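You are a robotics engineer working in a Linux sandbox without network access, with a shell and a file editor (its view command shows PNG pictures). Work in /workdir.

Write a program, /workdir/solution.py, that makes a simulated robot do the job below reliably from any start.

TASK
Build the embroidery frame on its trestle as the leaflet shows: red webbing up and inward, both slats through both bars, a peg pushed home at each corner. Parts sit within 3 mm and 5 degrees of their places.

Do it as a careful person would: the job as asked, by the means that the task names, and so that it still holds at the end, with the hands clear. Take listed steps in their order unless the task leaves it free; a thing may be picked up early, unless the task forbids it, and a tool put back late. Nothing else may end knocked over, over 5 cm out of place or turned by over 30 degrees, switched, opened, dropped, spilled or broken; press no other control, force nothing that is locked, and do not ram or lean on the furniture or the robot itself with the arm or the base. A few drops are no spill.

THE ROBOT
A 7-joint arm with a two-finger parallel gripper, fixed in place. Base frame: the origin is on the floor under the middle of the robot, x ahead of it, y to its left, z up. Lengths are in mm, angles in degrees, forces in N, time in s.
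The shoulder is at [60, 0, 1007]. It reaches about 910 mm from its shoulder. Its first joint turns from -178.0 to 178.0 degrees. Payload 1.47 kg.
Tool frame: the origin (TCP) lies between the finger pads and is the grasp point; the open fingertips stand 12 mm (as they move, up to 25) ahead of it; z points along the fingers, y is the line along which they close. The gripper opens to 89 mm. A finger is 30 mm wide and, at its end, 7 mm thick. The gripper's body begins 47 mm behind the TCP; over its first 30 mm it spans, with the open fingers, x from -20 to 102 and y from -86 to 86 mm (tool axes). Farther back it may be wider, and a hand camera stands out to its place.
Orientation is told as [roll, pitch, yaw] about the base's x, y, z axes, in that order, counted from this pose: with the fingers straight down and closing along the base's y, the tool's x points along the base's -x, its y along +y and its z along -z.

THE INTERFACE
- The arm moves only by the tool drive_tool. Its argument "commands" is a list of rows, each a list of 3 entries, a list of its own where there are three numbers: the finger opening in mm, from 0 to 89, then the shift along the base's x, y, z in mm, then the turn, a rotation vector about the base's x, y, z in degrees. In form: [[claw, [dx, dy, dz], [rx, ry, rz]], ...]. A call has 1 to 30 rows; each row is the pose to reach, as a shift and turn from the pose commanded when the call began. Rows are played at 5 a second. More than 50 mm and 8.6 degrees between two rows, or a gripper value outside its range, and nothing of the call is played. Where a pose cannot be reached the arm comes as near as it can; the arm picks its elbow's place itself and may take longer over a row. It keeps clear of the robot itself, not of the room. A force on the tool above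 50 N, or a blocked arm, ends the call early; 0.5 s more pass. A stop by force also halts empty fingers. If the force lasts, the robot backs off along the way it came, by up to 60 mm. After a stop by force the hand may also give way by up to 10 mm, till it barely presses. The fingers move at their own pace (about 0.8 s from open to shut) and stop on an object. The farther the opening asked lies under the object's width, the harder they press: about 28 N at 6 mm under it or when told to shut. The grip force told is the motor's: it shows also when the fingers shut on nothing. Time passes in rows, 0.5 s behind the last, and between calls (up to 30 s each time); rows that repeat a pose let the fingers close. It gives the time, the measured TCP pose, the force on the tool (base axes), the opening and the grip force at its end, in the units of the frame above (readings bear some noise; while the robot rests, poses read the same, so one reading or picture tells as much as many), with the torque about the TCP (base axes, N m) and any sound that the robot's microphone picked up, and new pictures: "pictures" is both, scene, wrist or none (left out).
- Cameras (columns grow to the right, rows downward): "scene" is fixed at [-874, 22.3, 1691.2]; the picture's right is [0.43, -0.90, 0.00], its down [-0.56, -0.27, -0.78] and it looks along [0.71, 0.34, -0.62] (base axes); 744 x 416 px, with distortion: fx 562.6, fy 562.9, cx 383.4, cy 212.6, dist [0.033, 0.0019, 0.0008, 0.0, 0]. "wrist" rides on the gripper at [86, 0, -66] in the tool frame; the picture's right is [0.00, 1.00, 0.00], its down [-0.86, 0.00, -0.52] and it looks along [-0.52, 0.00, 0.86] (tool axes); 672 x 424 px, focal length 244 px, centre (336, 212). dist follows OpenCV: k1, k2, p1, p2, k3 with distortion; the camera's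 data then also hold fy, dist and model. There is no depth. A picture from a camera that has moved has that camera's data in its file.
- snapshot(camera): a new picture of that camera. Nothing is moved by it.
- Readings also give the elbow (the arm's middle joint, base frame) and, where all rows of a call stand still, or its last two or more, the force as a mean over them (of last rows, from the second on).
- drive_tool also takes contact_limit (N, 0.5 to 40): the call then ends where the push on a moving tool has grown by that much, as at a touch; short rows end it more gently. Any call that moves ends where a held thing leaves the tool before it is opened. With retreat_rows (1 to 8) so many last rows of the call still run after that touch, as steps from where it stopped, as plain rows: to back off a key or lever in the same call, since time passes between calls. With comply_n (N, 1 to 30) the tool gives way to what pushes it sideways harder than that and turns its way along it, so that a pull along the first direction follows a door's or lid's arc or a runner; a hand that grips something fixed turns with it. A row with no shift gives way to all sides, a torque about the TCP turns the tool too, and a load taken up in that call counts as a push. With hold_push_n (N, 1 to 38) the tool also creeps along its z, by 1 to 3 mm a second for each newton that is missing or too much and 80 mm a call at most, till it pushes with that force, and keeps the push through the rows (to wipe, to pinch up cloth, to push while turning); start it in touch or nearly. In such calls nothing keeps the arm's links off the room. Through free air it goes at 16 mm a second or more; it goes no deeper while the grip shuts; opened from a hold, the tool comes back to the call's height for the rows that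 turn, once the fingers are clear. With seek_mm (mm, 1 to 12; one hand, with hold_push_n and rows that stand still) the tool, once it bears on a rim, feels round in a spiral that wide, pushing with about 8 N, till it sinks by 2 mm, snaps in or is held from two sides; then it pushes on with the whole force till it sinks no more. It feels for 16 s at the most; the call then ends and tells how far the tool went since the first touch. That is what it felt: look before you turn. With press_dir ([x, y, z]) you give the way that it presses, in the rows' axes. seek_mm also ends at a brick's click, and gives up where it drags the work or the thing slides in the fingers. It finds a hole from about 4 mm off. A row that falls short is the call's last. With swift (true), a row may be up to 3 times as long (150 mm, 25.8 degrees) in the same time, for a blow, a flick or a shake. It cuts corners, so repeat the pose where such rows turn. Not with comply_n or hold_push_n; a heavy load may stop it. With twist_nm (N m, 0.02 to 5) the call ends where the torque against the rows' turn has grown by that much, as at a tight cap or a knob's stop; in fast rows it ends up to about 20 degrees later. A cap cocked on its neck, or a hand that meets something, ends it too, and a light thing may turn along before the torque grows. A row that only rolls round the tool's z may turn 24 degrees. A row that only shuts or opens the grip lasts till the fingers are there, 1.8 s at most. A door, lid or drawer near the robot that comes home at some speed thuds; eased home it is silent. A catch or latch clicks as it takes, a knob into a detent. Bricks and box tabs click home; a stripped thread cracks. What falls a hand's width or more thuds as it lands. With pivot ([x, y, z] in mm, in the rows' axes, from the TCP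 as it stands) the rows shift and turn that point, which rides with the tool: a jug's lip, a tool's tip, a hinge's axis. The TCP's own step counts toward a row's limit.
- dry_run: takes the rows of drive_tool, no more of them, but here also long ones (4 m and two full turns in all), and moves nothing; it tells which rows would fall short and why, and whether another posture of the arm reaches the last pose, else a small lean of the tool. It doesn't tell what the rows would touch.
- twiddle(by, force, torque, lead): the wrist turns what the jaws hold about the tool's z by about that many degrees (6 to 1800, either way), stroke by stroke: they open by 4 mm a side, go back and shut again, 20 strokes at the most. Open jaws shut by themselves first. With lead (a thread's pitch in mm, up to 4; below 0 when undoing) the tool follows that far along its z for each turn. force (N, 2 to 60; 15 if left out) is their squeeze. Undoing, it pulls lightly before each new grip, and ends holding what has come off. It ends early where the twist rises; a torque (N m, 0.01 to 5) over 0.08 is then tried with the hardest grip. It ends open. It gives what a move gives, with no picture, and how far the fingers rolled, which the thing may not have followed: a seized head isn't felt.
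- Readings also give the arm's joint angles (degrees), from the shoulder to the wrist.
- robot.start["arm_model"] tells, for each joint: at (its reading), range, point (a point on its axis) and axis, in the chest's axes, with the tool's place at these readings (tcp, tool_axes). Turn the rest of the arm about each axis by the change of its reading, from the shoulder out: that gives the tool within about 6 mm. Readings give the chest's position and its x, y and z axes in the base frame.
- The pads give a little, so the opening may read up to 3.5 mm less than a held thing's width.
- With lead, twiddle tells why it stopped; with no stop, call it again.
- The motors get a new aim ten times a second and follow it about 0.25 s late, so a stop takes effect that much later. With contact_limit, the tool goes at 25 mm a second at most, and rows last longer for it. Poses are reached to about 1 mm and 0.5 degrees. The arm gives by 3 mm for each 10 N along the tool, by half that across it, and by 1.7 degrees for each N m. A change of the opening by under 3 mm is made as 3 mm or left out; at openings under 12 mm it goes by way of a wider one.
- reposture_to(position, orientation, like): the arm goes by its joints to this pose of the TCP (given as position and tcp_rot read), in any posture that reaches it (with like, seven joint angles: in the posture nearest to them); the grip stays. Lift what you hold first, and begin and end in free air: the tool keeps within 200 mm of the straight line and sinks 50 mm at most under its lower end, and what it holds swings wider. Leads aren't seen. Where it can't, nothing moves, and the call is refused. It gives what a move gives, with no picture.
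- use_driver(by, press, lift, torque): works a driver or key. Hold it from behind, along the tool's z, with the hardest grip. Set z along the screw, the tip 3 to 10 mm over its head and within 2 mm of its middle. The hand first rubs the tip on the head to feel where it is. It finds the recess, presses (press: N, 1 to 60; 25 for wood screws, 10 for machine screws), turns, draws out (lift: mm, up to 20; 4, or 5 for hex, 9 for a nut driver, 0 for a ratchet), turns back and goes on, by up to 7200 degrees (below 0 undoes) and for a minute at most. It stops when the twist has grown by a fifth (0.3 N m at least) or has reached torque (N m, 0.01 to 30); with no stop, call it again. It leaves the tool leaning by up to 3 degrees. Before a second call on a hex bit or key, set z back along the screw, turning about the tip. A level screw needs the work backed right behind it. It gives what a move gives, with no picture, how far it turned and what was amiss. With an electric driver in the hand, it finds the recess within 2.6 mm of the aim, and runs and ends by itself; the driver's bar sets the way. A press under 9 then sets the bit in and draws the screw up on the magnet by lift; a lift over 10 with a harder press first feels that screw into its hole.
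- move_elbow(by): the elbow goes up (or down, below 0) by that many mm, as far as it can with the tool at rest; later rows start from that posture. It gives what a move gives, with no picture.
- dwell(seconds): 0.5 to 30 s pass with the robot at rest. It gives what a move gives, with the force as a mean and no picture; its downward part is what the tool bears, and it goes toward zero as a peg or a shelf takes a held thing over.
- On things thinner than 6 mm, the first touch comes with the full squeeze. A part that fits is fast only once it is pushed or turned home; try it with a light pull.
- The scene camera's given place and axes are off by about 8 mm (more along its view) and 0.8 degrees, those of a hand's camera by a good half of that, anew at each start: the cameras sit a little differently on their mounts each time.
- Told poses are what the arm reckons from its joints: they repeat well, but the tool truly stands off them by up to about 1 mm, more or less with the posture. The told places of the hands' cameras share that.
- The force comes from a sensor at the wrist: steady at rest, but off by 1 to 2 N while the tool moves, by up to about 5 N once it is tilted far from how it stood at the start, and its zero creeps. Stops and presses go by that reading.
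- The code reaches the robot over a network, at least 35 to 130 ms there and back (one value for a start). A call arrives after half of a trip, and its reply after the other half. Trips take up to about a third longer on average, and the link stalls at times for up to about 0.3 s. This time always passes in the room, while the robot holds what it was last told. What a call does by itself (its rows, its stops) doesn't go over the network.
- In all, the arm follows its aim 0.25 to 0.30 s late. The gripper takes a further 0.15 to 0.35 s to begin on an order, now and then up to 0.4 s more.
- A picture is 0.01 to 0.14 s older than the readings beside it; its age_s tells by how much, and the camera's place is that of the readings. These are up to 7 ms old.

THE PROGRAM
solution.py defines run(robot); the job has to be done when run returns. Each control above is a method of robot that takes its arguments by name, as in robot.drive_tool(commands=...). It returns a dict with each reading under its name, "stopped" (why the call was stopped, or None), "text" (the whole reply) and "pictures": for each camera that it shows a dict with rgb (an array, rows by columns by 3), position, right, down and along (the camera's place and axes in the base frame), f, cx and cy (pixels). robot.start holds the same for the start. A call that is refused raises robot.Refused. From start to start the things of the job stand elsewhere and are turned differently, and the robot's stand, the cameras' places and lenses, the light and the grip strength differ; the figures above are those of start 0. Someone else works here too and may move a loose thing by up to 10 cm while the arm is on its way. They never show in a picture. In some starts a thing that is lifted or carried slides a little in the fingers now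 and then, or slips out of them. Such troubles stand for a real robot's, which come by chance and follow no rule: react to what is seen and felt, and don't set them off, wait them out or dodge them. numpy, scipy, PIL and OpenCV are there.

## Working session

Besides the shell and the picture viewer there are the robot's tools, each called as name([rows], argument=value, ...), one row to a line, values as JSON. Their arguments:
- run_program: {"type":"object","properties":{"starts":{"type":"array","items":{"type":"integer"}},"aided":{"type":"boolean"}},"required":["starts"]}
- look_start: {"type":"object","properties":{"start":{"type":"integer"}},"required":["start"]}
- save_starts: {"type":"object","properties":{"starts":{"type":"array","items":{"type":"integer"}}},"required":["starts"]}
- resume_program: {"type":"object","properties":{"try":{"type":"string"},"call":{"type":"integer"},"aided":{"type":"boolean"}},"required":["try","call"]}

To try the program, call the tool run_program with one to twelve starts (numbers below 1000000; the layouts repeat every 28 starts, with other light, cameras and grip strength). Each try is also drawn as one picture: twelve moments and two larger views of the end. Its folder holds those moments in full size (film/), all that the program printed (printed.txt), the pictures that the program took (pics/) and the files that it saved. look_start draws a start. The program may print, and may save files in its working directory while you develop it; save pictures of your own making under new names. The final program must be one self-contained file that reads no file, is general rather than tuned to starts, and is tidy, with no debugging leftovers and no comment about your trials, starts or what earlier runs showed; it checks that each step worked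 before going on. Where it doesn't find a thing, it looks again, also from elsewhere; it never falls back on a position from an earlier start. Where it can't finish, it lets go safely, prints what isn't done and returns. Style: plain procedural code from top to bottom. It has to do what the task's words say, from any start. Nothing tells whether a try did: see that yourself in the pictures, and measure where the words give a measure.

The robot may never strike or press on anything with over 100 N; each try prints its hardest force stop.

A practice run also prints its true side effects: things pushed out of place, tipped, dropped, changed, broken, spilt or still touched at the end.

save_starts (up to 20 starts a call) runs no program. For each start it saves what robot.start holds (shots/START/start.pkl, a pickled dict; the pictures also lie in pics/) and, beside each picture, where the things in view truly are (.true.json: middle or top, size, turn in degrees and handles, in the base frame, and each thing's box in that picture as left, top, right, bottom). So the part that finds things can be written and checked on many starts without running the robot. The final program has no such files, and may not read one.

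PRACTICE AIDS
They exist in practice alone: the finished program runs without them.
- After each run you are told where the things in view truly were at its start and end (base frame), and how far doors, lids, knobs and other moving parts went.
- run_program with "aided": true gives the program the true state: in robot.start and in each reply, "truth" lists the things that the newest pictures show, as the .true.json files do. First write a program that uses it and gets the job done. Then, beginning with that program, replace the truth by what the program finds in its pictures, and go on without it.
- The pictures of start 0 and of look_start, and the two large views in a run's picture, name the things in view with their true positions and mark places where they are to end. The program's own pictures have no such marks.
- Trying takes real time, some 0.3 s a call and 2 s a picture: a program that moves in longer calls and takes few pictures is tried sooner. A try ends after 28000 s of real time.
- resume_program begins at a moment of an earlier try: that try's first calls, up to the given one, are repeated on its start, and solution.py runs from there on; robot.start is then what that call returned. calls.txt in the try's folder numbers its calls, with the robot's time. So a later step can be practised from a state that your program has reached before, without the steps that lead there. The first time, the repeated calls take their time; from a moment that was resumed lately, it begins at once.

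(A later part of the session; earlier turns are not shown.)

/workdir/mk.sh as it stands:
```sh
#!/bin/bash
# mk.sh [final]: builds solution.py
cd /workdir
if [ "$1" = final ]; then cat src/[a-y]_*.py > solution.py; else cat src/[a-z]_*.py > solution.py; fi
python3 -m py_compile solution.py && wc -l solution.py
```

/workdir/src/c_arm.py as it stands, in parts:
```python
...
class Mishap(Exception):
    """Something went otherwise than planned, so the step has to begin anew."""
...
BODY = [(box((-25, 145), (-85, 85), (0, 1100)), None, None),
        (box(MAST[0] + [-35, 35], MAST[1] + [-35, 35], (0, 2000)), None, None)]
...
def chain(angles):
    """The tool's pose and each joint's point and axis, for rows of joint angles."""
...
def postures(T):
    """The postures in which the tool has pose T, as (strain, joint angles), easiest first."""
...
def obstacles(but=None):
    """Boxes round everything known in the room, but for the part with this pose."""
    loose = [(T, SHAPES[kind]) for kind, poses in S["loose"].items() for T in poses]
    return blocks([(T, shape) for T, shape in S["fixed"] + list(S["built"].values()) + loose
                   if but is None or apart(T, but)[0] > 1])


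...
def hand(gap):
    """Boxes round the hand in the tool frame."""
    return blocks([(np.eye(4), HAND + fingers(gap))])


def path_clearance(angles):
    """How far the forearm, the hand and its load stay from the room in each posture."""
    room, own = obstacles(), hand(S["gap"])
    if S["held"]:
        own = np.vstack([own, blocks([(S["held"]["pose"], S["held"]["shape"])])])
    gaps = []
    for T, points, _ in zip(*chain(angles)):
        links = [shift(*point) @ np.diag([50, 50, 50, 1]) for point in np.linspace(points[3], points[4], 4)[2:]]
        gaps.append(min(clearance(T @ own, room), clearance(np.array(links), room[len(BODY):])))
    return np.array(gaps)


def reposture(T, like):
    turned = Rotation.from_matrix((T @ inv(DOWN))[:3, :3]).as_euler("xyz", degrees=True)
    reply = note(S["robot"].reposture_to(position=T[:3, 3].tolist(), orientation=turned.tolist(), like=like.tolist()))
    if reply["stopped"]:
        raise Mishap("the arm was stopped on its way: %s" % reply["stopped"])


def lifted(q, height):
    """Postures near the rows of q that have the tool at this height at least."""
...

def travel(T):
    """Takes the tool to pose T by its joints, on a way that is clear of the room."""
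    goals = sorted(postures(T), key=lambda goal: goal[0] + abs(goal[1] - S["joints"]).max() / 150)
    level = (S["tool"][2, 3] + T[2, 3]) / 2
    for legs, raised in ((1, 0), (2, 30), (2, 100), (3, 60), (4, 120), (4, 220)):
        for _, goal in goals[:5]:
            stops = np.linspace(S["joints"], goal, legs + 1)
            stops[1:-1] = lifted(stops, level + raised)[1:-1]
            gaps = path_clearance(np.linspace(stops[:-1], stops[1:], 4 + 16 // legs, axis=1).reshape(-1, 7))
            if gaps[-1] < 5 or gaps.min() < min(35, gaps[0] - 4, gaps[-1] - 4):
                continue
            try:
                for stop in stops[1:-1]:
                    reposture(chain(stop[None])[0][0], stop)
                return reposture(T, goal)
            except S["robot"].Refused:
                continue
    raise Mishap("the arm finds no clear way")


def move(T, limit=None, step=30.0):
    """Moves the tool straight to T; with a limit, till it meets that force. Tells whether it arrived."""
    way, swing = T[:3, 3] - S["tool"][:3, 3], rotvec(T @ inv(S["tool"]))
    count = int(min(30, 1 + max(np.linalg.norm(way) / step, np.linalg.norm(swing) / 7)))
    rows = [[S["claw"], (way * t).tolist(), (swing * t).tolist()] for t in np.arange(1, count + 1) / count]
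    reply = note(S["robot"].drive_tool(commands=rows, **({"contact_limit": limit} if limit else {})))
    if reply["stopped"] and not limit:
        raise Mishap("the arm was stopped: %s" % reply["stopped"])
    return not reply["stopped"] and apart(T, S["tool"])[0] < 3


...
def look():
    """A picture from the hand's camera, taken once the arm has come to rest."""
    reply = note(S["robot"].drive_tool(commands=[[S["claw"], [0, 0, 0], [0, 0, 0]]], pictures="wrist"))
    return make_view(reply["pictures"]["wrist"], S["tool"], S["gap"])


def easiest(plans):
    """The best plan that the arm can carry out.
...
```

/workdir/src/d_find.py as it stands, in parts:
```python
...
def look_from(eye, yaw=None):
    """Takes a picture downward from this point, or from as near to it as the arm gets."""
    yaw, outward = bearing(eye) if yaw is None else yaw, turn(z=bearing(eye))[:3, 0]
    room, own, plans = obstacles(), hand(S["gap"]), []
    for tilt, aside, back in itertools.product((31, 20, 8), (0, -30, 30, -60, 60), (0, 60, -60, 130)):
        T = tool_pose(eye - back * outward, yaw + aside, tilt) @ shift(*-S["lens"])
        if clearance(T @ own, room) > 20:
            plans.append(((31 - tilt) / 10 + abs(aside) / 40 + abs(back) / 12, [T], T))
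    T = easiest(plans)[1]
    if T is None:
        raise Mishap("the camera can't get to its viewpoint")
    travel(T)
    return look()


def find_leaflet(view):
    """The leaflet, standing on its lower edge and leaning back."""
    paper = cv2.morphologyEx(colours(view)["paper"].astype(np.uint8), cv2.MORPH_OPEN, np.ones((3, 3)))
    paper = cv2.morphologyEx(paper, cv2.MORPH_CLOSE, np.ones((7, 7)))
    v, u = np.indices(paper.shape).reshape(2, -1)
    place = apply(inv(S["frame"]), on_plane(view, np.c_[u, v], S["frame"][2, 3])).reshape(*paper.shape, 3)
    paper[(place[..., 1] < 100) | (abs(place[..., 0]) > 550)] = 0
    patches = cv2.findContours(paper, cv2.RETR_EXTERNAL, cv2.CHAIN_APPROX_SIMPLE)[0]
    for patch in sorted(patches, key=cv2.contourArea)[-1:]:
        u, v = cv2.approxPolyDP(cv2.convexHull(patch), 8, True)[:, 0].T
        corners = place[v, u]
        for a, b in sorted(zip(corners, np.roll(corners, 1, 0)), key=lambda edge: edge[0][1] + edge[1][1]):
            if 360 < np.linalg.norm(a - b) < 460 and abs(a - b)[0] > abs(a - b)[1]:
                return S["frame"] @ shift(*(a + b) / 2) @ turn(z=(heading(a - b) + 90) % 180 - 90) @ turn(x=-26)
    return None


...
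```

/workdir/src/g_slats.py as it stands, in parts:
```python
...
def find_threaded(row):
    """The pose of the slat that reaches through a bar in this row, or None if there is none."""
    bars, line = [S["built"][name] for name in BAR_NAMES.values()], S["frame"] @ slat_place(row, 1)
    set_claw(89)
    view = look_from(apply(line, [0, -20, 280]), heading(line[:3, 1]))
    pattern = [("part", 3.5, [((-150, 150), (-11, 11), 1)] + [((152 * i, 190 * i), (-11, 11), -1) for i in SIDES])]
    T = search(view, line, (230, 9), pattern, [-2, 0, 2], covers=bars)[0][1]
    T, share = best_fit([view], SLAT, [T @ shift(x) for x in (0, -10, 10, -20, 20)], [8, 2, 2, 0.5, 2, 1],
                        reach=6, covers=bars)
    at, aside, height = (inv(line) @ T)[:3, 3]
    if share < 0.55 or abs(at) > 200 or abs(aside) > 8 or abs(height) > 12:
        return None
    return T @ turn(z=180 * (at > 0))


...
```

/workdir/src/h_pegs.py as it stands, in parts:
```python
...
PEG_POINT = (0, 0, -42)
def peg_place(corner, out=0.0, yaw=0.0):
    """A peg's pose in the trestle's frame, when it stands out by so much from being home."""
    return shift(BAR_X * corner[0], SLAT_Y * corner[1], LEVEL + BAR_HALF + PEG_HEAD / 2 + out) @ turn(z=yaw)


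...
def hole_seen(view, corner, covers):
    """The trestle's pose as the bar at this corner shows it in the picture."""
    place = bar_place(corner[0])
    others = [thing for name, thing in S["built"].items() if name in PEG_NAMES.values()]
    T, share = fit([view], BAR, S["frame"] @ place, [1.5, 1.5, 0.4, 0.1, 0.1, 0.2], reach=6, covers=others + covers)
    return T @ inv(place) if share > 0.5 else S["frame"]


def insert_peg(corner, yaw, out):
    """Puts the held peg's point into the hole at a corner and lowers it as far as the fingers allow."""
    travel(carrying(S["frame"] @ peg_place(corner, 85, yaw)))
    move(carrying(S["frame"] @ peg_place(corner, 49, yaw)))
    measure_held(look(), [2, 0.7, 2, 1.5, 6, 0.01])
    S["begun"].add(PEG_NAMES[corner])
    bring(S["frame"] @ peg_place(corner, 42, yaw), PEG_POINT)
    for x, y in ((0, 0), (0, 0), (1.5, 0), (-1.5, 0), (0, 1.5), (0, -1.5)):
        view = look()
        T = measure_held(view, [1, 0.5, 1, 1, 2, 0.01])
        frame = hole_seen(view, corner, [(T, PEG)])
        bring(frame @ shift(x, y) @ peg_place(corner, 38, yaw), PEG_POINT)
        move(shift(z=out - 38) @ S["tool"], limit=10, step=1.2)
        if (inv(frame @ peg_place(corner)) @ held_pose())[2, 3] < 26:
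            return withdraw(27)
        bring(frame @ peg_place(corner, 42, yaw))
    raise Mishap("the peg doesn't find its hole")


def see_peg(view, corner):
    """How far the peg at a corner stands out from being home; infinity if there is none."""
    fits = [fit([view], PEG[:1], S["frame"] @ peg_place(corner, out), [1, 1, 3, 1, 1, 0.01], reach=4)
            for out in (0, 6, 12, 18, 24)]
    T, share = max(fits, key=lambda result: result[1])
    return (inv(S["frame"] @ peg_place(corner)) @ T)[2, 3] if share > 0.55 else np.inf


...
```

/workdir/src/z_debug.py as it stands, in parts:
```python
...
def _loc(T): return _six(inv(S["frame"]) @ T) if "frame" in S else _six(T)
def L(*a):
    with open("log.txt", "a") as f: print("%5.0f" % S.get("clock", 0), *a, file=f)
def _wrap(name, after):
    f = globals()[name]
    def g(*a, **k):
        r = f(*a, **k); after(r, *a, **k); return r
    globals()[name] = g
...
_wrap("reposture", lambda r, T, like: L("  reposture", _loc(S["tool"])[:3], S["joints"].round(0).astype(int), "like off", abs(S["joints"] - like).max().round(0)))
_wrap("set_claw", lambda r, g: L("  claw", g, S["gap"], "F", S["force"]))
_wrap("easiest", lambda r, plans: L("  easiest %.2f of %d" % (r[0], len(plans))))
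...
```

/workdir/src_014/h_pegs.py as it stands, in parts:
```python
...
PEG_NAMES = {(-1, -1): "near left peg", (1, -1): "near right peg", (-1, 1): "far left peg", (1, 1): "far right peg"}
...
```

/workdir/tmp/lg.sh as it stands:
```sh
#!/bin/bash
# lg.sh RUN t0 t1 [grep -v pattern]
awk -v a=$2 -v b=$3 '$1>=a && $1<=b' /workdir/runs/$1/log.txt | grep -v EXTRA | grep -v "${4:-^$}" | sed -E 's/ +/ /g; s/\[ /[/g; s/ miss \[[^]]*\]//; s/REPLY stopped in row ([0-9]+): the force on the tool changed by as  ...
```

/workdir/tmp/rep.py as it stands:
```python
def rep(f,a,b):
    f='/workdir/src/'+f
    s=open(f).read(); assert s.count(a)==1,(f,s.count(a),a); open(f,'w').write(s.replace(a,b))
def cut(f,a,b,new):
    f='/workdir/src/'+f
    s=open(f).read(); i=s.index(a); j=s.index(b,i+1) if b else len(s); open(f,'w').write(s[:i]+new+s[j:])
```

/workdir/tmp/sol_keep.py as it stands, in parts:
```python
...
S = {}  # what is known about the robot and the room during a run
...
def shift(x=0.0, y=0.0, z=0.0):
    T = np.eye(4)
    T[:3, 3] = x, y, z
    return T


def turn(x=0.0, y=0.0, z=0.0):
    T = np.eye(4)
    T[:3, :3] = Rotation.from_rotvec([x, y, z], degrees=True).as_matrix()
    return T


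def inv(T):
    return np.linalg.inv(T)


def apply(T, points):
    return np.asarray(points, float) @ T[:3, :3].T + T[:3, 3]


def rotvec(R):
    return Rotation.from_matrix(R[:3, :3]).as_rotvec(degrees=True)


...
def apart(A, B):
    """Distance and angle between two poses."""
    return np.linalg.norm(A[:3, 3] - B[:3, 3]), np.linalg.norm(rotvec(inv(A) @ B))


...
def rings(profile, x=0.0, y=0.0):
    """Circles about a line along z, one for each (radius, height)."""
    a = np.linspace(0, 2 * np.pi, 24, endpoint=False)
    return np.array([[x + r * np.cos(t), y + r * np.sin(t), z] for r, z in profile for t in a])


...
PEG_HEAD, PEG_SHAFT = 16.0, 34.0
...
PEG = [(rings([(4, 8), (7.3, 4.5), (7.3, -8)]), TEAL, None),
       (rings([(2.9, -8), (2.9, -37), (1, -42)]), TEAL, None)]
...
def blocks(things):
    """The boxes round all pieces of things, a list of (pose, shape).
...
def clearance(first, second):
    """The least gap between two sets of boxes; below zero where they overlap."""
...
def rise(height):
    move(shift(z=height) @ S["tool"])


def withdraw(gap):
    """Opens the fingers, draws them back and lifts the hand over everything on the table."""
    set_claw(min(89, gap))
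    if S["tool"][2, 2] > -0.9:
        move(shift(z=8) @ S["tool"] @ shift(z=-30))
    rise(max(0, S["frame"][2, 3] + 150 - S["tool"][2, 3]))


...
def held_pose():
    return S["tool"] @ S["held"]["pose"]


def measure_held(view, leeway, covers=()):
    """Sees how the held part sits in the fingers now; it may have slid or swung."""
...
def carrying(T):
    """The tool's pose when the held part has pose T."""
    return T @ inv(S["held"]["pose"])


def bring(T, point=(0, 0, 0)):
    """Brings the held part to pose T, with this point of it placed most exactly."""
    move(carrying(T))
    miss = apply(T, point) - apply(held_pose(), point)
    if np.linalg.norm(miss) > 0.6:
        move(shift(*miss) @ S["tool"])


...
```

```bash
cd /workdir && python3 - <<'EOF'
exec(open('/workdir/tmp/rep.py').read())
cut('c_arm.py','def path_clearance(','def reposture(','''def hand_clearance(poses, room):
    """How far the hand and its load stay from the room with the tool at each of these poses."""
    own = hand(S["gap"])
    if S["held"]:
        own = np.vstack([own, blocks([(S["held"]["pose"], S["held"]["shape"])])])
    return np.array([clearance(T @ own, room) for T in poses])


def path_clearance(angles):
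    """How far the forearm, the hand and its load stay from the room in each posture."""
    room, (poses, points, _) = obstacles(), chain(angles)
    forearms = [np.array([shift(*point) @ np.diag([50, 50, 50, 1]) for point in np.linspace(p[3], p[4], 4)[2:]])
                for p in points]
    return np.minimum(hand_clearance(poses, room), [clearance(forearm, room[len(BODY):]) for forearm in forearms])


def wide_enough(gaps):
    """Whether a way with these gaps is safe: it is nowhere much tighter than at its ends."""
    return gaps[-1] > 5 and gaps.min() > min(35, gaps[0] - 4, gaps[-1] - 4)


''')
cut('c_arm.py','def travel(','def move(','''def go_by_joints(T):
    """Takes the tool to pose T by its joints, if there is a way that is clear of the room."""
    goals = sorted(postures(T), key=lambda goal: goal[0] + abs(goal[1] - S["joints"]).max() / 150)
    level = (S["tool"][2, 3] + T[2, 3]) / 2
    for legs, raised in ((1, 0), (2, 30), (2, 100), (3, 60), (4, 120), (4, 220)):
        for _, goal in goals[:5]:
            stops = np.linspace(S["joints"], goal, legs + 1)
            stops[1:-1] = lifted(stops, level + raised)[1:-1]
            way = np.linspace(stops[:-1], stops[1:], 4 + 16 // legs, axis=1).reshape(-1, 7)
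            if wide_enough(path_clearance(way)):
                try:
                    for stop in stops[1:-1]:
                        reposture(chain(stop[None])[0][0], stop)
                    reposture(T, goal)
                    return True
                except S["robot"].Refused:
                    continue
    return False


def go_straight(T):
    """Takes the tool to pose T in a straight line, if that is clear of the room."""
    start = S["tool"]
    way, swing = T[:3, 3] - start[:3, 3], rotvec(inv(start) @ T)
    poses = [shift(*way * t) @ start @ turn(*swing * t) for t in np.linspace(0, 1, 20)]
    return np.linalg.norm(swing) < 70 and wide_enough(hand_clearance(poses, obstacles())) and move(T)


def try_travel(T):
    """Takes the tool to pose T, if need be by way of a roomier place. Tells whether it got there."""
    if go_by_joints(T) or go_straight(T):
        return True
    x, y, z = S["tool"][:3, 3] - S["arm"]["point"][0]
    outward = np.clip(480 / np.hypot(x, y), 0.8, 1.4) - 1
    go_straight(shift(x * outward, y * outward, 40 - z) @ S["tool"])
    return go_by_joints(T) or go_straight(T)


def travel(T):
    if not try_travel(T):
        raise Mishap("the arm finds no clear way")


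''')
cut('d_find.py','''        if clearance(T @ own, room) > 20:''','def find_leaflet(','''        free = clearance(T @ own, room)
        if free > 20:
            plans.append(((31 - tilt) / 10 + abs(aside) / 40 + abs(back) / 12 + max(0, 60 - free) / 10, [T], T))
    for _ in range(3):
        T = easiest(plans)[1]
        if T is not None and try_travel(T):
            return look()
        plans = [plan for plan in plans if T is not None and apart(plan[2], T)[0] > 55]
    raise Mishap("the camera can't get to its viewpoint")


''')
rep('g_slats.py','look_from(apply(line, [0, -20, 280])','look_from(apply(line, [0, -60 * row, 250])')
rep('z_debug.py','''_wrap("set_claw"''','''_wrap("go_straight", lambda r, T: L("  GO_STRAIGHT", r))
_wrap("go_by_joints", lambda r, T: r or L("  NO JOINT WAY", _loc(T)))
_wrap("set_claw"''')
EOF
./mk.sh
```

```text
1632 solution.py
```

run_program(starts=[13,16,17,18,19], aided=true)

```text
start 13: the program ran to its end; ended at 586 s after 359 calls; force stops 0; side effects: none; picture: runs/018_start13/film.png
truly, at the start (base frame, mm): frame bar middle [219.0, 576.0, 755.0], turned -1.0 degrees; frame slat middle [-289.0, 509.0, 755.0], turned 84.0 degrees; frame bar middle [277.0, 558.0, 755.0], turned -2.0 degrees; frame slat middle [-225.0, 502.0, 755.0], turned 84.0 degrees; corner peg middle [333.0, 438.0, 747.0], turned 21.0 degrees; corner peg middle [482.0, 490.0, 747.0], turned -64.0 degrees; corner peg middle [380.0, 508.0, 770.0], turned 0.0 degrees; corner peg middle [363.0, 648.0, 747.0], turned -128.0 degrees; slat rest middle [-257.0, 505.0, 746.0], turned -6.0 degrees
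truly, at the end (base frame, mm): frame bar middle [-105.0, 487.0, 789.0], turned 0.0 degrees; frame slat middle [1.0, 587.0, 787.0], turned 0.0 degrees; frame bar middle [105.0, 486.0, 789.0], turned -180.0 degrees; frame slat middle [0.0, 387.0, 787.0], turned -180.0 degrees; corner peg middle [110.0, 387.0, 793.0], turned -30.0 degrees; corner peg middle [-109.0, 586.0, 793.0], turned -68.0 degrees; corner peg middle [110.0, 587.0, 793.0], turned 29.0 degrees; corner peg middle [-110.0, 386.0, 793.0], turned -108.0 degrees; slat rest middle [-257.0, 506.0, 746.0], turned -6.0 degrees; corner peg block middle [380.0, 486.0, 755.0], turned 0.0 degrees; leaflet middle [-103.0, 830.0, 873.0], turned 15.0 degrees
The frame is built.
calls 332 looks 83 cpu 27 []

start 16: the program ran to its end; ended at 601 s after 341 calls; force stops 0; side effects: none; picture: runs/018_start16/film.png
truly, at the start (base frame, mm): frame bar middle [475.0, 366.0, 755.0], turned -43.0 degrees; frame slat middle [79.0, 712.0, 755.0], turned 42.0 degrees; frame bar middle [537.0, 321.0, 755.0], turned -41.0 degrees; frame slat middle [121.0, 665.0, 755.0], turned 42.0 degrees; corner peg middle [499.0, 104.0, 747.0], turned -154.0 degrees; corner peg middle [603.0, 146.0, 747.0], turned 151.0 degrees; corner peg middle [630.0, 264.0, 770.0], turned -38.0 degrees; corner peg middle [708.0, 165.0, 747.0], turned 163.0 degrees; corner peg block middle [616.0, 246.0, 755.0], turned -38.0 degrees
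truly, at the end (base frame, mm): frame bar middle [269.0, 560.0, 789.0], turned -45.0 degrees; frame slat middle [414.0, 556.0, 787.0], turned 135.0 degrees; frame bar middle [418.0, 411.0, 789.0], turned 135.0 degrees; frame slat middle [273.0, 415.0, 787.0], turned -45.0 degrees; corner peg middle [336.0, 634.0, 793.0], turned -134.0 degrees; corner peg middle [196.0, 492.0, 793.0], turned 15.0 degrees; corner peg middle [493.0, 478.0, 793.0], turned -113.0 degrees; corner peg middle [351.0, 338.0, 793.0], turned 30.0 degrees; slat rest middle [100.0, 689.0, 746.0], turned -48.0 degrees; leaflet middle [640.0, 670.0, 873.0], turned -30.0 degrees; corner peg block middle [616.0, 246.0, 755.0], turned -38.0 degrees
The frame is built.
calls 342 looks 88 cpu 27 []

start 17: the program ran to its end; ended at 540 s after 322 calls; force stops 0; side effects: none; picture: runs/018_start17/film.png
truly, at the start (base frame, mm): frame bar middle [585.0, 397.0, 755.0], turned -41.0 degrees; frame slat middle [217.0, 657.0, 755.0], turned 27.0 degrees; frame bar middle [655.0, 322.0, 755.0], turned -39.0 degrees; frame slat middle [246.0, 600.0, 755.0], turned 27.0 degrees; corner peg middle [628.0, 91.0, 747.0], turned -118.0 degrees; corner peg middle [565.0, 139.0, 747.0], turned -82.0 degrees; corner peg middle [713.0, 96.0, 747.0], turned 7.0 degrees; corner peg middle [785.0, 309.0, 747.0], turned 57.0 degrees; corner peg block middle [683.0, 217.0, 755.0], turned -45.0 degrees
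truly, at the end (base frame, mm): frame bar middle [340.0, 560.0, 789.0], turned -45.0 degrees; frame slat middle [485.0, 557.0, 787.0], turned -45.0 degrees; frame bar middle [489.0, 411.0, 789.0], turned 135.0 degrees; frame slat middle [344.0, 415.0, 787.0], turned -45.0 degrees; corner peg middle [407.0, 635.0, 793.0], turned 115.0 degrees; corner peg middle [422.0, 338.0, 793.0], turned -119.0 degrees; corner peg middle [563.0, 478.0, 793.0], turned 180.0 degrees; corner peg middle [266.0, 493.0, 793.0], turned -55.0 degrees; slat rest middle [231.0, 629.0, 746.0], turned -63.0 degrees; leaflet middle [722.0, 649.0, 873.0], turned -48.0 degrees; corner peg block middle [683.0, 217.0, 755.0], turned -45.0 degrees
The frame is built.
calls 318 looks 81 cpu 24 []

start 18: the program ran to its end; ended at 512 s after 296 calls; force stops 0; side effects: none; picture: runs/018_start18/film.png
truly, at the start (base frame, mm): frame bar middle [441.0, 289.0, 755.0], turned -41.0 degrees; frame slat middle [60.0, 677.0, 755.0], turned 36.0 degrees; frame bar middle [516.0, 259.0, 755.0], turned -49.0 degrees; frame slat middle [98.0, 626.0, 755.0], turned 36.0 degrees; corner peg middle [580.0, 57.0, 747.0], turned 108.0 degrees; corner peg middle [629.0, 211.0, 770.0], turned -52.0 degrees; corner peg middle [664.0, 238.0, 770.0], turned -52.0 degrees; corner peg middle [513.0, 161.0, 747.0], turned 2.0 degrees; corner peg block middle [646.0, 224.0, 755.0], turned -52.0 degrees; leaflet middle [609.0, 619.0, 873.0], turned -33.0 degrees
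truly, at the end (base frame, mm): frame bar middle [383.0, 375.0, 789.0], turned 135.0 degrees; frame slat middle [379.0, 521.0, 787.0], turned 135.0 degrees; frame bar middle [234.0, 525.0, 789.0], turned -45.0 degrees; frame slat middle [238.0, 379.0, 787.0], turned -45.0 degrees; corner peg middle [160.0, 458.0, 793.0], turned 45.0 degrees; corner peg middle [457.0, 443.0, 793.0], turned -21.0 degrees; corner peg middle [301.0, 598.0, 793.0], turned -96.0 degrees; corner peg middle [316.0, 301.0, 793.0], turned -116.0 degrees; slat rest middle [79.0, 652.0, 746.0], turned -54.0 degrees; leaflet middle [609.0, 619.0, 873.0], turned -33.0 degrees
The frame is built.
calls 296 looks 79 cpu 22 []

start 19: the program ran to its end; ended at 623 s after 345 calls; force stops 0; side effects: none; picture: runs/018_start19/film.png
truly, at the start (base frame, mm): frame bar middle [514.0, 311.0, 755.0], turned -41.0 degrees; frame slat middle [182.0, 627.0, 755.0], turned 51.0 degrees; frame bar middle [571.0, 252.0, 755.0], turned -52.0 degrees; frame slat middle [232.0, 587.0, 755.0], turned 51.0 degrees; corner peg middle [669.0, 71.0, 747.0], turned 60.0 degrees; corner peg middle [470.0, 97.0, 747.0], turned -123.0 degrees; corner peg middle [597.0, 186.0, 747.0], turned 145.0 degrees; corner peg middle [802.0, 215.0, 747.0], turned 12.0 degrees; corner peg block middle [648.0, 181.0, 755.0], turned -45.0 degrees; leaflet middle [657.0, 636.0, 873.0], turned -33.0 degrees
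truly, at the end (base frame, mm): frame bar middle [305.0, 525.0, 789.0], turned -45.0 degrees; frame slat middle [450.0, 521.0, 787.0], turned 135.0 degrees; frame bar middle [454.0, 376.0, 789.0], turned 135.0 degrees; frame slat middle [308.0, 380.0, 787.0], turned 135.0 degrees; corner peg middle [373.0, 598.0, 793.0], turned 73.0 degrees; corner peg middle [527.0, 443.0, 793.0], turned -50.0 degrees; corner peg middle [231.0, 457.0, 793.0], turned 95.0 degrees; corner peg middle [387.0, 302.0, 793.0], turned -59.0 degrees; slat rest middle [207.0, 607.0, 746.0], turned -39.0 degrees; leaflet middle [657.0, 636.0, 873.0], turned -33.0 degrees; corner peg block middle [648.0, 181.0, 755.0], turned -45.0 degrees
The frame is built.
calls 343 looks 87 cpu 26 []
```

View /workdir/runs/018_start19/film.png

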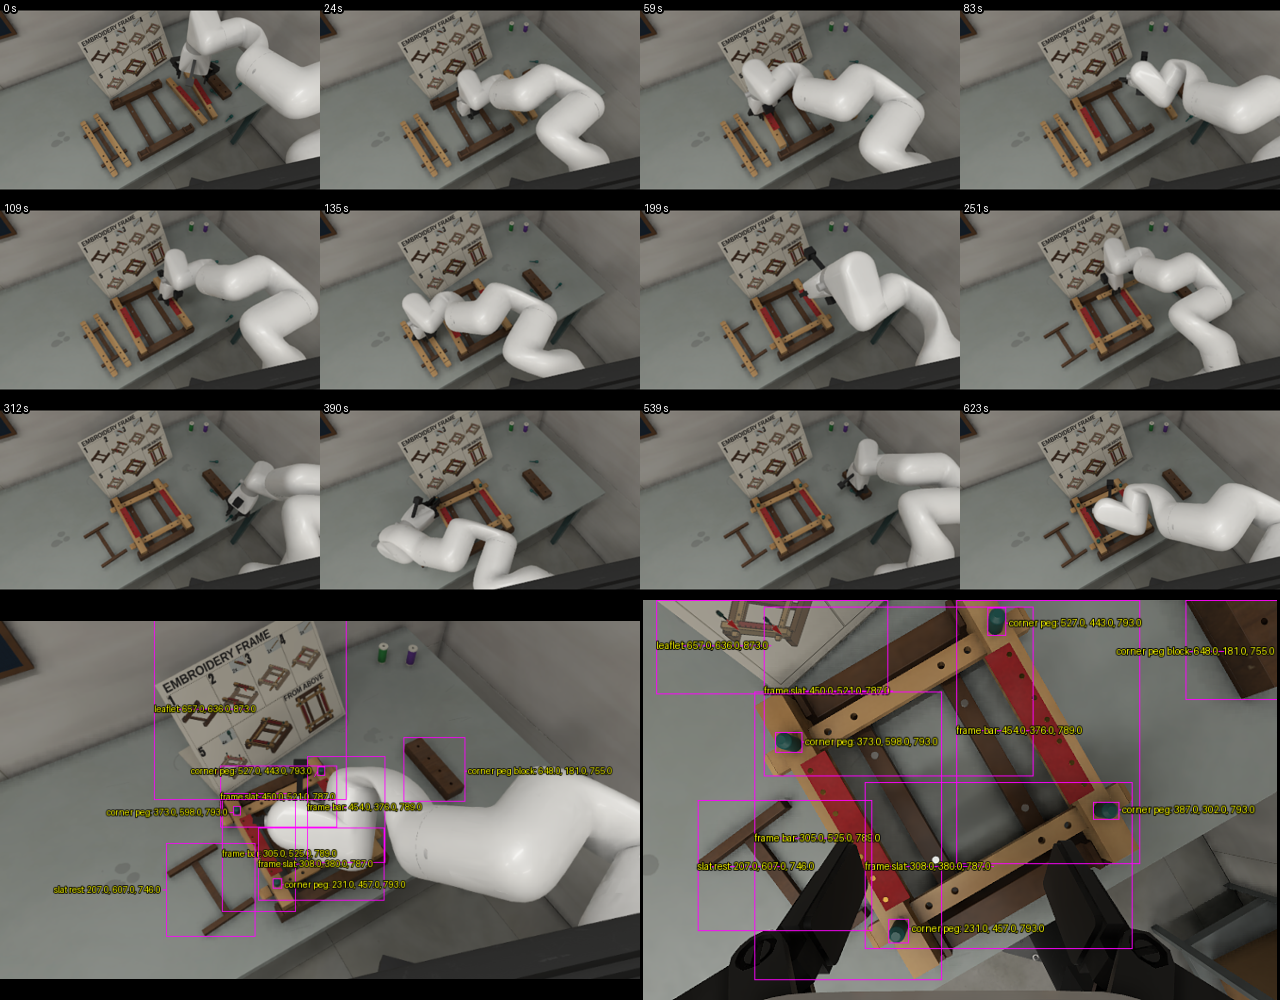

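```bash
cd /workdir; cat tmp/scan.py; python3 tmp/scan.py 015 018 | cut -c1-170 | head -50; grep -h "CHECK\|out_of_place\|GO_STR\|NO JOINT\|triangul" runs/018_start1[3679]/log.txt | cut -c1-120 | head -60
```

```text
import sys,glob,re,numpy as np
for f in sorted(sum([glob.glob(f'/workdir/runs/{r}*/log.txt') for r in sys.argv[1:]],[])):
    out=[]; gap=89
    for l in open(f):
        m=re.search(r'look \d+ .*gap ([\d.]+)',l)
        if m: gap=float(m[1])
        m=re.match(r' *(\d+) +fit (bar|slat|peg) \[(\d+)\] share ([\d.]+) \[(.*?)\] moved \[(.*?)\]',l)
        if m:
            d=np.array(m[6].split(),float); held=abs(gap-{'bar':36.8,'slat':24,'peg':14.8}[m[2]])<1.2
            if float(m[4])<0.62 or (held and (abs(d[:3]).max()>2 or abs(d[3:]).max()>2.5)):
                out.append(f"{m[1]}s {m[2]}{'*' if held else ''} v{m[3]} {m[4]} {d.round(1).tolist() if abs(d).max()>2 else ''}")
    print(f.split('/')[-2],' | '.join(out))
015_start13 
015_start14 44s bar v9 0.00 
015_start15 52s bar* v10 0.71 [0.7, -0.0, -2.2, -0.1, 0.5, -0.2] | 52s bar* v10 0.70 [0.7, 0.7, -2.2, 3.8, 0.4, -0.2] | 52s bar* v10 0.70 [0.8, 0.4, 1.6, 3.8, 0.2, -0.2] 
015_start9 
018_start13 363s peg* v57 0.74 [-1.0, 0.1, 1.2, 0.7, -10.4, 0.1]
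018_start16 220s slat* v38 0.42 [-0.2, -0.2, 1.3, -0.0, -2.0, 0.2] | 220s slat* v38 0.86 [-1.1, -0.6, 3.6, 0.1, -0.2, -0.2]
018_start17 306s peg* v50 0.62 [-0.4, -0.1, 0.8, -0.3, -9.7, -0.0] | 366s peg* v58 0.86 [-0.0, -0.4, 0.1, -1.0, -9.5, 0.0] | 368s peg* v59 0.59  | 368s peg* v59 0.43  | 3
018_start18 
018_start19 
   65   out_of_place left bar 0.4163086799933211
  104   out_of_place right bar 0.8041797036068452
  150   NO JOINT WAY [ -66.61 -100.19  150.17   -0.78 -179.99    0.29]
  153   GO_STRAIGHT True
  186   NO JOINT WAY [  29.49 -129.79  378.08 -109.78 -109.79  -30.48]
  189   GO_STRAIGHT True
  586   out_of_place left bar 0.3680364124357869
  586   out_of_place right bar 0.27187506910061643
  586   out_of_place near slat 0.47887228086896694
  586   out_of_place far slat 0.832109398855509
  586 CHECK doubted []
   77   out_of_place left bar 0.7159477280178859
  121   out_of_place right bar 0.4184620859427355
  601   out_of_place left bar 0.7368072618765584
  601   out_of_place right bar 0.5329909942432494
  601   out_of_place near slat 0.3629703786555376
  601   out_of_place far slat 0.6029420702121524
  601 CHECK doubted []
   75   out_of_place left bar 0.49014049247091407
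  120   out_of_place right bar 0.5252779298776886
  540   out_of_place left bar 1.1561690518695507
  540   out_of_place right bar 0.5634227147439503
  540   out_of_place near slat 0.6443222179421753
  540   out_of_place far slat 0.5789008114175829
  540 CHECK doubted []
   73   out_of_place left bar 0.648613309474209
  118   out_of_place right bar 0.6160689417567085
  622   out_of_place left bar 0.6258250585927669
  622   out_of_place right bar 0.575035760728781
  622   out_of_place near slat 0.3837258024803418
  622   out_of_place far slat 1.387585370838604
  622 CHECK doubted []
```

```bash
cd /workdir && W=170 tmp/lg.sh 018_start17 355 385 "reposture\|easiest"; python3 tmp/show.py 018_start17 3.5 50 51 58 59 60 -59 250,150,420,330
```

```text
 355 move True limit 4 [501.29 -75.59 28.75] [-0.42 -0.22 0.45] F [0.4 0.3 -0.4] [2 53 -1 72 22 59 72]
 357 claw 0 14.8 F [0.5 0.3 1. ]
 357 PICKED peg 2
 358 move True [501. -75.57 113.85] [-0.57 0. -1.1 ] F [0.1 0.3 -0.3] [2 46 -2 69 21 68 75]
 365 move True [129.54 89.65 121.65] [0.84 0.45 0.84] F [1.2 -0.6 -0.7] [17 50 10 84 76 67 -129]
 366 look 58 tool [129.19 89.44 120.95 18.51 70.48 -25.82] gap 14.8
 366 fit peg [58] share 0.86 [110.22 99.87 119.31 -3.67 -8.78 -29.64] moved [-0.05 -0.35 0.12 -1.03 -9.46 0.01]
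 367 move True [128.77 89.17 110.54] [-0.14 -0.32 0.43] F [1.1 -0.6 -0.7] [14 55 14 82 81 71 -136]
 368 look 59 tool [128.56 88.82 110.14 22.39 78.96 -24.03] gap 14.8
 368 fit peg [59] share 0.59 [109.52 99.58 112.13 0.23 -0.1 -30.08] moved [-0.23 0.12 0.16 0.04 0.11 0.03]
 368 fit peg [59] share 0.43 [106.52 101.41 111.5 0.5 -0.36 -30.15] moved [0.2 0.18 0.13 0.36 -0.07 -0.03]
 368 fit peg [59] share 0.70 [108.8 99.95 111.31 -2.98 -10.84 -30.28] moved [-0.11 0.06 -0.07 -0.25 1.03 0. ]
 368 fit peg [59] share 0.30 [106.18 101.32 110.2 -3.31 -12.95 -30.21] moved [0.77 -0.09 -0.77 -0.02 -1.06 0.01]
 368 fit peg [59] share 0.90 [110.42 99.26 112.82 3.65 10.66 -29.83] moved [-0.43 0.31 0.39 0.52 -0.74 0.01]
 368 fit bar [59] share 0.91 [108.48 -0.11 48.05 0. -0. -179.99] moved [1.52 0.11 0.05 0. 0. 0.01]
 369 move True [127.14 89.39 108.84] [0.46 0.03 -0.62] F [1.1 -0.2 -0.7] [18 50 10 84 75 64 -130]
 370 move True [126.36 90.45 110.05] [-0.23 0.85 0.49] F [0.9 -0.6 -0.6] [18 50 10 84 75 64 -129]
 374 move True limit 10 [126.3 90.27 88.35] [-0.07 -0.21 0.3 ] F [1.4 -0.6 -0.5] [18 52 10 83 76 64 -131]
 376 claw 27 27.0 F [1.5 -0.3 -0.5]
 376 move True [151.26 75.74 105.93] [0.56 -0.37 -0.66] F [1.2 -0.1 -1. ] [15 49 10 85 74 66 -130]
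 378 move True [150.47 75.89 150.13] [-0.78 0.21 0. ] F [1.1 -0.4 -0.8] [16 44 8 86 74 68 -127]
 379 claw 0 0.0 F [1.1 -0.5 -0.7]
 382 move True [109.74 98.95 146.36] [-0.25 -0.95 -0.94] F [0.1 0.4 -0.2] [43 53 0 50 0 76 -136]
 383 look 60 tool [109.74 99.37 147.16 0.04 0.06 44.8 ] gap 0.0
 383 see_peg (1, 1) 0.1
 384 move True [110.6 99.57 106.46] [0.6 -0.39 -0.98] F [0.5 0.2 -0.3] [43 55 1 55 -1 71 -137]
```

View /workdir/tmp/a.png

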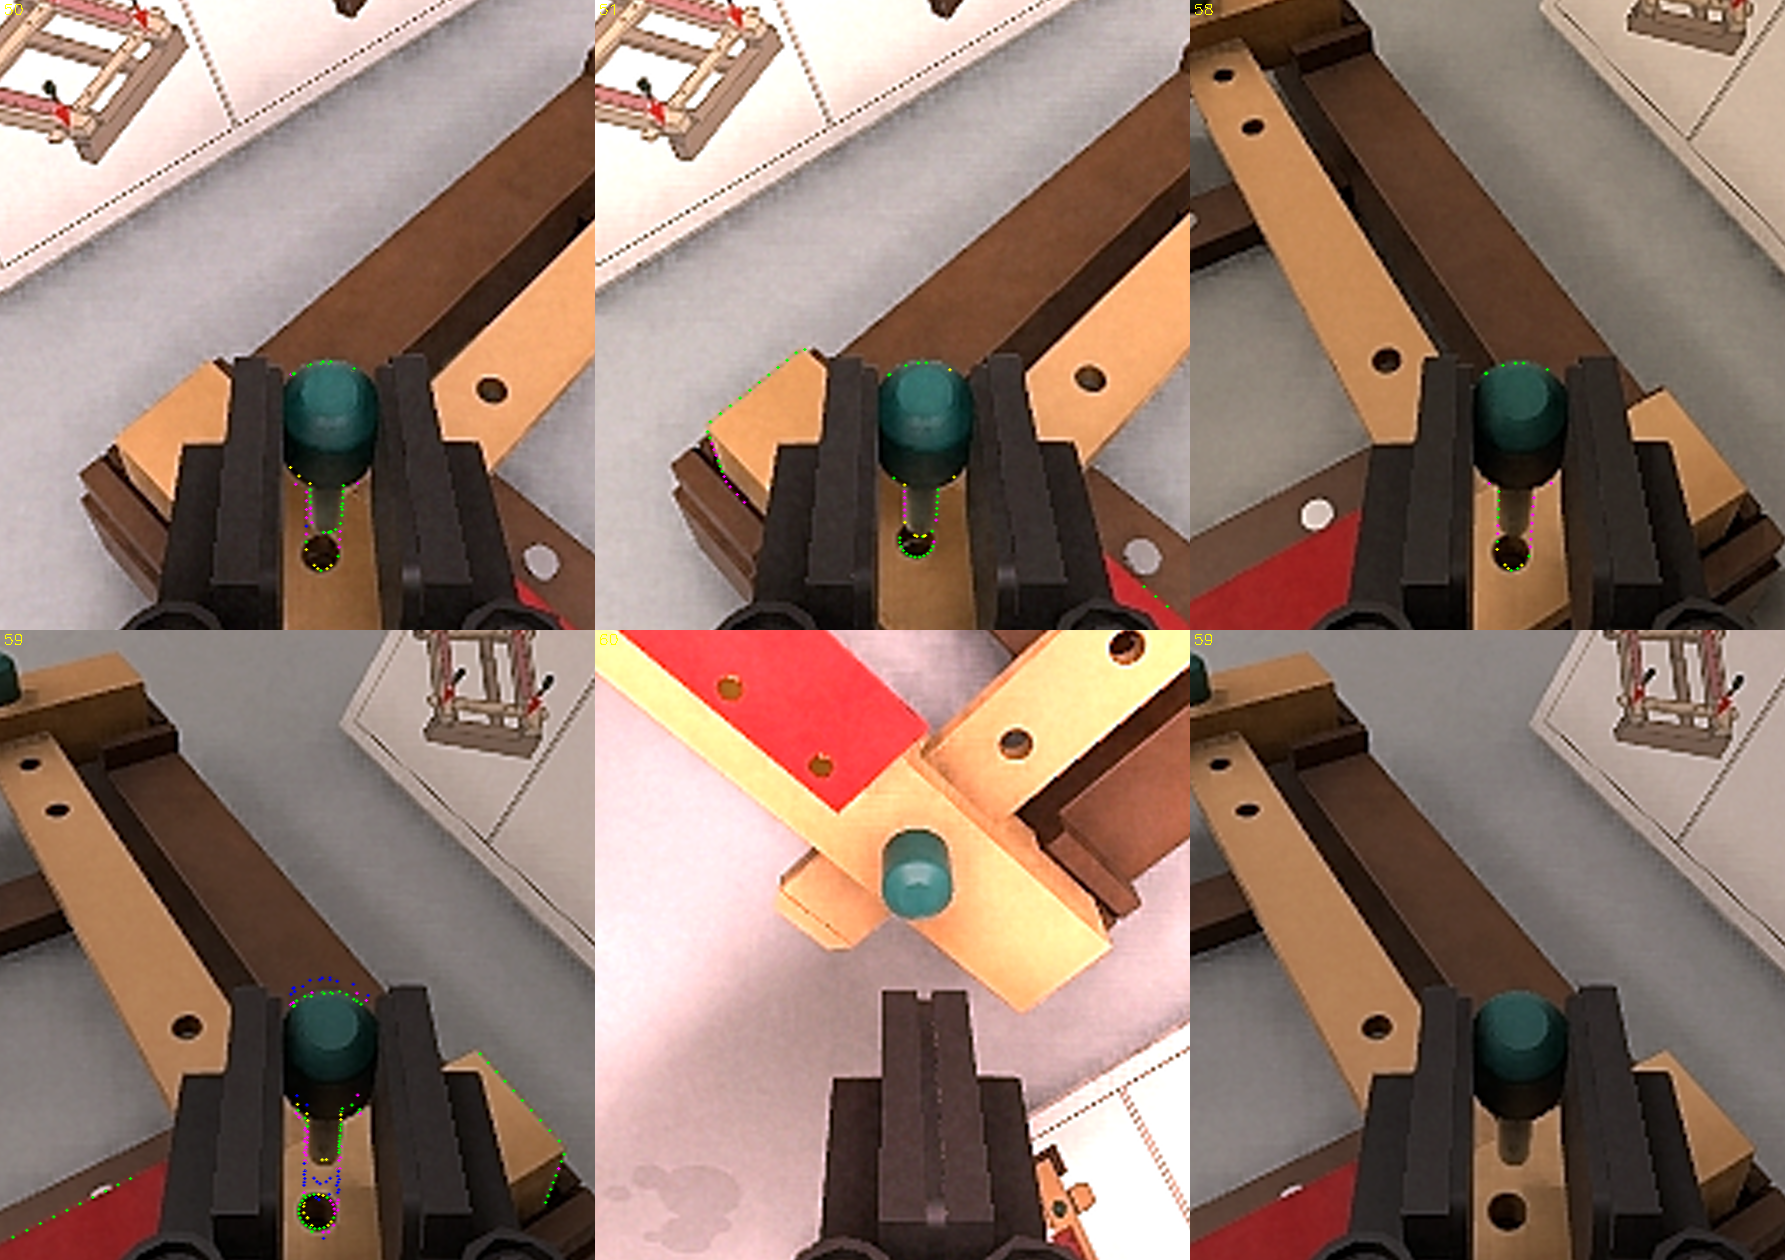

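```bash
cd /workdir && python3 - <<'EOF'
exec(open('/workdir/tmp/rep.py').read())
cut('h_pegs.py','def insert_peg(','def see_peg(','''def insert_peg(corner, yaw, out):
    """Puts the held peg's point into the hole at a corner and lowers it as far as the fingers allow."""
    beside = S["frame"] @ shift(y=20 * corner[1])  # here the point shows against plain wood
    hole = (S["frame"] @ peg_place(corner, -PEG_HEAD / 2), [(rings([(5, 0)]), None, None)])
    travel(carrying(beside @ peg_place(corner, 85, yaw)))
    for x, y in ((0, 0), (0, 0), (1.5, 0), (-1.5, 0), (0, 1.5), (0, -1.5)):
        move(carrying(beside @ peg_place(corner, 46, yaw)))
        measure_held(look(), [2, 0.7, 2, 1.5, 6, 0.01])
        S["begun"].add(PEG_NAMES[corner])
        bring(S["frame"] @ peg_place(corner, 43, yaw), PEG_POINT)
        view = look()
        T = measure_held(view, [1, 0.5, 1, 1, 1, 0.01], [hole])
        frame = hole_seen(view, corner, [(T, PEG)])
        bring(frame @ shift(x, y) @ peg_place(corner, 38, yaw), PEG_POINT)
        move(shift(z=out - 38) @ S["tool"], limit=10, step=1.2)
        height = (inv(frame @ peg_place(corner)) @ held_pose())[2, 3]
        if height < 26:
            return withdraw(27)
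        rise(46 - height)
    raise Mishap("the peg doesn't find its hole")


''')
EOF
./mk.sh
cat > tmp/drops.json <<'EOF'
{"28": [["bar",1,2],["slat",1,2],["peg",1,2]],
 "30": [["bar",2,1,[150,-20,100,0,0,30]],["peg",1,1,[110,20,90,90,0,0]]],
 "32": [["bar",1,1,[0,0,110,0,0,80]],["slat",1,1,[-60,0,110,0,0,20]]],
 "34": [["bar",2,1,[260,0,40,0,80,0]],["slat",3,1,[-250,0,60,0,0,90]],["peg",2,1,[60,60,60,90,0,40]]]}
EOF
```

```text
1635 solution.py
```

run_program(starts=[28,30,32,34], aided=true)

```text
start 28: the program ran to its end; ended at 338 s after 271 calls; force stops 0; side effects: none; picture: runs/019_start28/film.png
truly, at the start (base frame, mm): frame bar middle [187.0, 530.0, 755.0], turned 4.0 degrees; frame slat middle [-263.0, 532.0, 755.0], turned 67.0 degrees; frame bar middle [290.0, 628.0, 755.0], turned -1.0 degrees; frame slat middle [-204.0, 506.0, 755.0], turned 67.0 degrees; corner peg middle [430.0, 416.0, 747.0], turned -147.0 degrees; corner peg middle [347.0, 453.0, 747.0], turned 6.0 degrees; corner peg middle [392.0, 664.0, 747.0], turned -79.0 degrees; corner peg middle [334.0, 502.0, 747.0], turned 138.0 degrees; slat rest middle [-233.0, 519.0, 746.0], turned -23.0 degrees
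truly, at the end (base frame, mm): frame bar middle [-105.0, 536.0, 789.0], turned 0.0 degrees; frame slat middle [-263.0, 532.0, 755.0], turned 67.0 degrees; frame bar middle [105.0, 536.0, 789.0], turned 180.0 degrees; frame slat middle [-289.0, 435.0, 762.0], turned -180.0 degrees; corner peg middle [430.0, 416.0, 747.0], turned -147.0 degrees; corner peg middle [347.0, 453.0, 747.0], turned 6.0 degrees; corner peg middle [392.0, 664.0, 747.0], turned -79.0 degrees; corner peg middle [334.0, 502.0, 747.0], turned 138.0 degrees; slat rest middle [-233.0, 519.0, 746.0], turned -23.0 degrees
Trying again: the bar has slipped out of the fingers
Trying again: the slat has slipped out of the fingers
Trying again: the arm was stopped: stopped in row 6: the arm was blocked (arm near the robot's body); the commanded pose is now the measured one
Trying again: the arm was stopped: stopped in row 5: the arm was blocked (arm near the robot's body); the commanded pose is now the measured one
Trying again: the arm was stopped: stopped in row 5: the arm was blocked (arm near the robot's body); the commanded pose is now the measured one
Trying again: the arm was stopped: stopped in row 5: the arm was blocked (arm near the robot's body); the commanded pose is now the measured one
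Trying again: the arm was stopped: stopped in row 5: the arm was blocked (arm near the robot's body); the commanded pose is now the measured one
Trying again: the arm was stopped: stopped in row 6: the arm was blocked (arm near the robot's body); the commanded pose is now the measured one
Trying again: the arm was stopped: stopped in row 5: the arm was blocked (arm near the robot's body); the commanded pose is now the measured one
Trying again: the arm was stopped: stopped in row 5: the arm was blocked (arm near the robot's body); the commanded pose is now the measured one
Trying again: the arm was stopped: stopped in row 5: the arm was blocked (arm near the robot's body); the commanded pose is now the measured one
Trying again: the arm was stopped: stopped in row 6: the arm was blocked (arm near the robot's body); the commanded pose is now the measured one
Trying again: the arm was stopped: stopped in row 6: the arm was blocked (arm near the robot's body); the commanded pose is now the measured one
Not seen in place: near slat, far slat, near left peg, near right peg, far left peg, far right peg.
calls 215 looks 48 cpu 27 ['51', '156', '173', '189', '205', '221', '237', '254', '270', '286', '302', '319', '335']

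start 30: the program ran to its end; ended at 721 s after 413 calls; force stops 0; side effects: none; picture: runs/019_start30/film.png
truly, at the start (base frame, mm): frame bar middle [520.0, 350.0, 755.0], turned -60.0 degrees; frame slat middle [162.0, 624.0, 755.0], turned 58.0 degrees; frame bar middle [610.0, 278.0, 755.0], turned -44.0 degrees; frame slat middle [216.0, 590.0, 755.0], turned 58.0 degrees; corner peg middle [558.0, 44.0, 747.0], turned 71.0 degrees; corner peg middle [635.0, 236.0, 747.0], turned 131.0 degrees; corner peg middle [761.0, 270.0, 747.0], turned 66.0 degrees; corner peg middle [798.0, 168.0, 747.0], turned 70.0 degrees; slat rest middle [189.0, 607.0, 746.0], turned -32.0 degrees
truly, at the end (base frame, mm): frame bar middle [454.0, 376.0, 789.0], turned 135.0 degrees; frame slat middle [449.0, 522.0, 787.0], turned -45.0 degrees; frame bar middle [305.0, 525.0, 789.0], turned -45.0 degrees; frame slat middle [309.0, 379.0, 787.0], turned 135.0 degrees; corner peg middle [231.0, 457.0, 793.0], turned -178.0 degrees; corner peg middle [527.0, 443.0, 793.0], turned 164.0 degrees; corner peg middle [386.0, 302.0, 793.0], turned -89.0 degrees; corner peg middle [372.0, 599.0, 793.0], turned -167.0 degrees; slat rest middle [189.0, 607.0, 746.0], turned -32.0 degrees; leaflet middle [498.0, 746.0, 873.0], turned -40.0 degrees; corner peg block middle [648.0, 181.0, 755.0], turned -45.0 degrees
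Trying again: the bar has slipped out of the fingers
Trying again: the peg has slipped out of the fingers
Trying again: the peg has slipped out of the fingers
The frame is built.
calls 411 looks 100 cpu 34 ['91', '306', '463']

start 32: the program ran to its end; ended at 578 s after 330 calls; force stops 0; side effects: none; picture: runs/019_start32/film.png
truly, at the start (base frame, mm): frame bar middle [551.0, 337.0, 755.0], turned -56.0 degrees; frame slat middle [162.0, 636.0, 755.0], turned 62.0 degrees; frame bar middle [584.0, 245.0, 755.0], turned -45.0 degrees; frame slat middle [219.0, 606.0, 755.0], turned 62.0 degrees; corner peg middle [699.0, 50.0, 747.0], turned 53.0 degrees; corner peg middle [593.0, 185.0, 747.0], turned 135.0 degrees; corner peg middle [707.0, 170.0, 747.0], turned 119.0 degrees; corner peg middle [762.0, 306.0, 747.0], turned -153.0 degrees
truly, at the end (base frame, mm): frame bar middle [305.0, 524.0, 789.0], turned -45.0 degrees; frame slat middle [162.0, 636.0, 755.0], turned 62.0 degrees; frame bar middle [526.0, 304.0, 754.0], turned -45.0 degrees; frame slat middle [219.0, 606.0, 755.0], turned 62.0 degrees; corner peg middle [699.0, 50.0, 747.0], turned 53.0 degrees; corner peg middle [593.0, 185.0, 747.0], turned 135.0 degrees; corner peg block middle [653.0, 172.0, 755.0], turned -41.0 degrees; leaflet middle [517.0, 734.0, 873.0], turned -44.0 degrees; slat rest middle [190.0, 621.0, 746.0], turned -28.0 degrees
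Trying again: the bar has slipped out of the fingers
Not seen in place: right bar, near slat, far slat, near left peg, near right peg, far left peg, far right peg.
calls 330 looks 82 cpu 29 ['54']

start 34: the program ran to its end; ended at 1066 s after 600 calls; force stops 0; side effects: none; picture: runs/019_start34/film.png
truly, at the start (base frame, mm): frame bar middle [584.0, 134.0, 755.0], turned -51.0 degrees; frame slat middle [257.0, 497.0, 755.0], turned 22.0 degrees; frame bar middle [654.0, 104.0, 755.0], turned -45.0 degrees; frame slat middle [281.0, 437.0, 755.0], turned 22.0 degrees; corner peg middle [671.0, -59.0, 747.0], turned -2.0 degrees; corner peg middle [612.0, -23.0, 747.0], turned 176.0 degrees; corner peg middle [848.0, 34.0, 747.0], turned -164.0 degrees; corner peg middle [755.0, 170.0, 747.0], turned -27.0 degrees; corner peg block middle [755.0, 87.0, 755.0], turned -48.0 degrees
truly, at the end (base frame, mm): frame bar middle [525.0, 234.0, 789.0], turned 135.0 degrees; frame slat middle [380.0, 238.0, 787.0], turned -45.0 degrees; frame bar middle [376.0, 383.0, 789.0], turned -45.0 degrees; frame slat middle [521.0, 379.0, 787.0], turned 135.0 degrees; corner peg middle [443.0, 456.0, 793.0], turned -121.0 degrees; corner peg middle [787.0, 162.0, 747.0], turned -55.0 degrees; corner peg middle [458.0, 160.0, 793.0], turned -167.0 degrees; corner peg middle [598.0, 302.0, 793.0], turned -88.0 degrees; corner peg block middle [760.0, 84.0, 755.0], turned -51.0 degrees; leaflet middle [729.0, 460.0, 873.0], turned -36.0 degrees; cotton reel middle [1093.0, 245.0, 768.0], turned -45.0 degrees; cotton reel middle [1107.0, 160.0, 768.0], turned -45.0 degrees
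Trying again: the arm finds no clear way
Trying again: the bar is no longer where it was
Trying again: the slat has slipped out of the fingers
Trying again: the peg has slipped out of the fingers
Trying again: the fingers met something above the peg
Trying again: the fingers met something above the peg
Trying again: the fingers met something above the peg
Trying again: the fingers met something above the peg
Trying again: the fingers met something above the peg
Trying again: the fingers met something above the peg
Trying again: the fingers met something above the peg
Trying again: the fingers met something above the peg
Trying again: the fingers met something above the peg
Trying again: the fingers met something above the peg
Trying again: the fingers met something above the peg
Trying again: the fingers met something above the peg
Not seen in place: near left peg.
calls 600 looks 165 cpu 50 ['104', '148', '303', '475', '702', '732', '765', '797', '830', '863', '898', '933', '966', '998', '1028', '1063']
```

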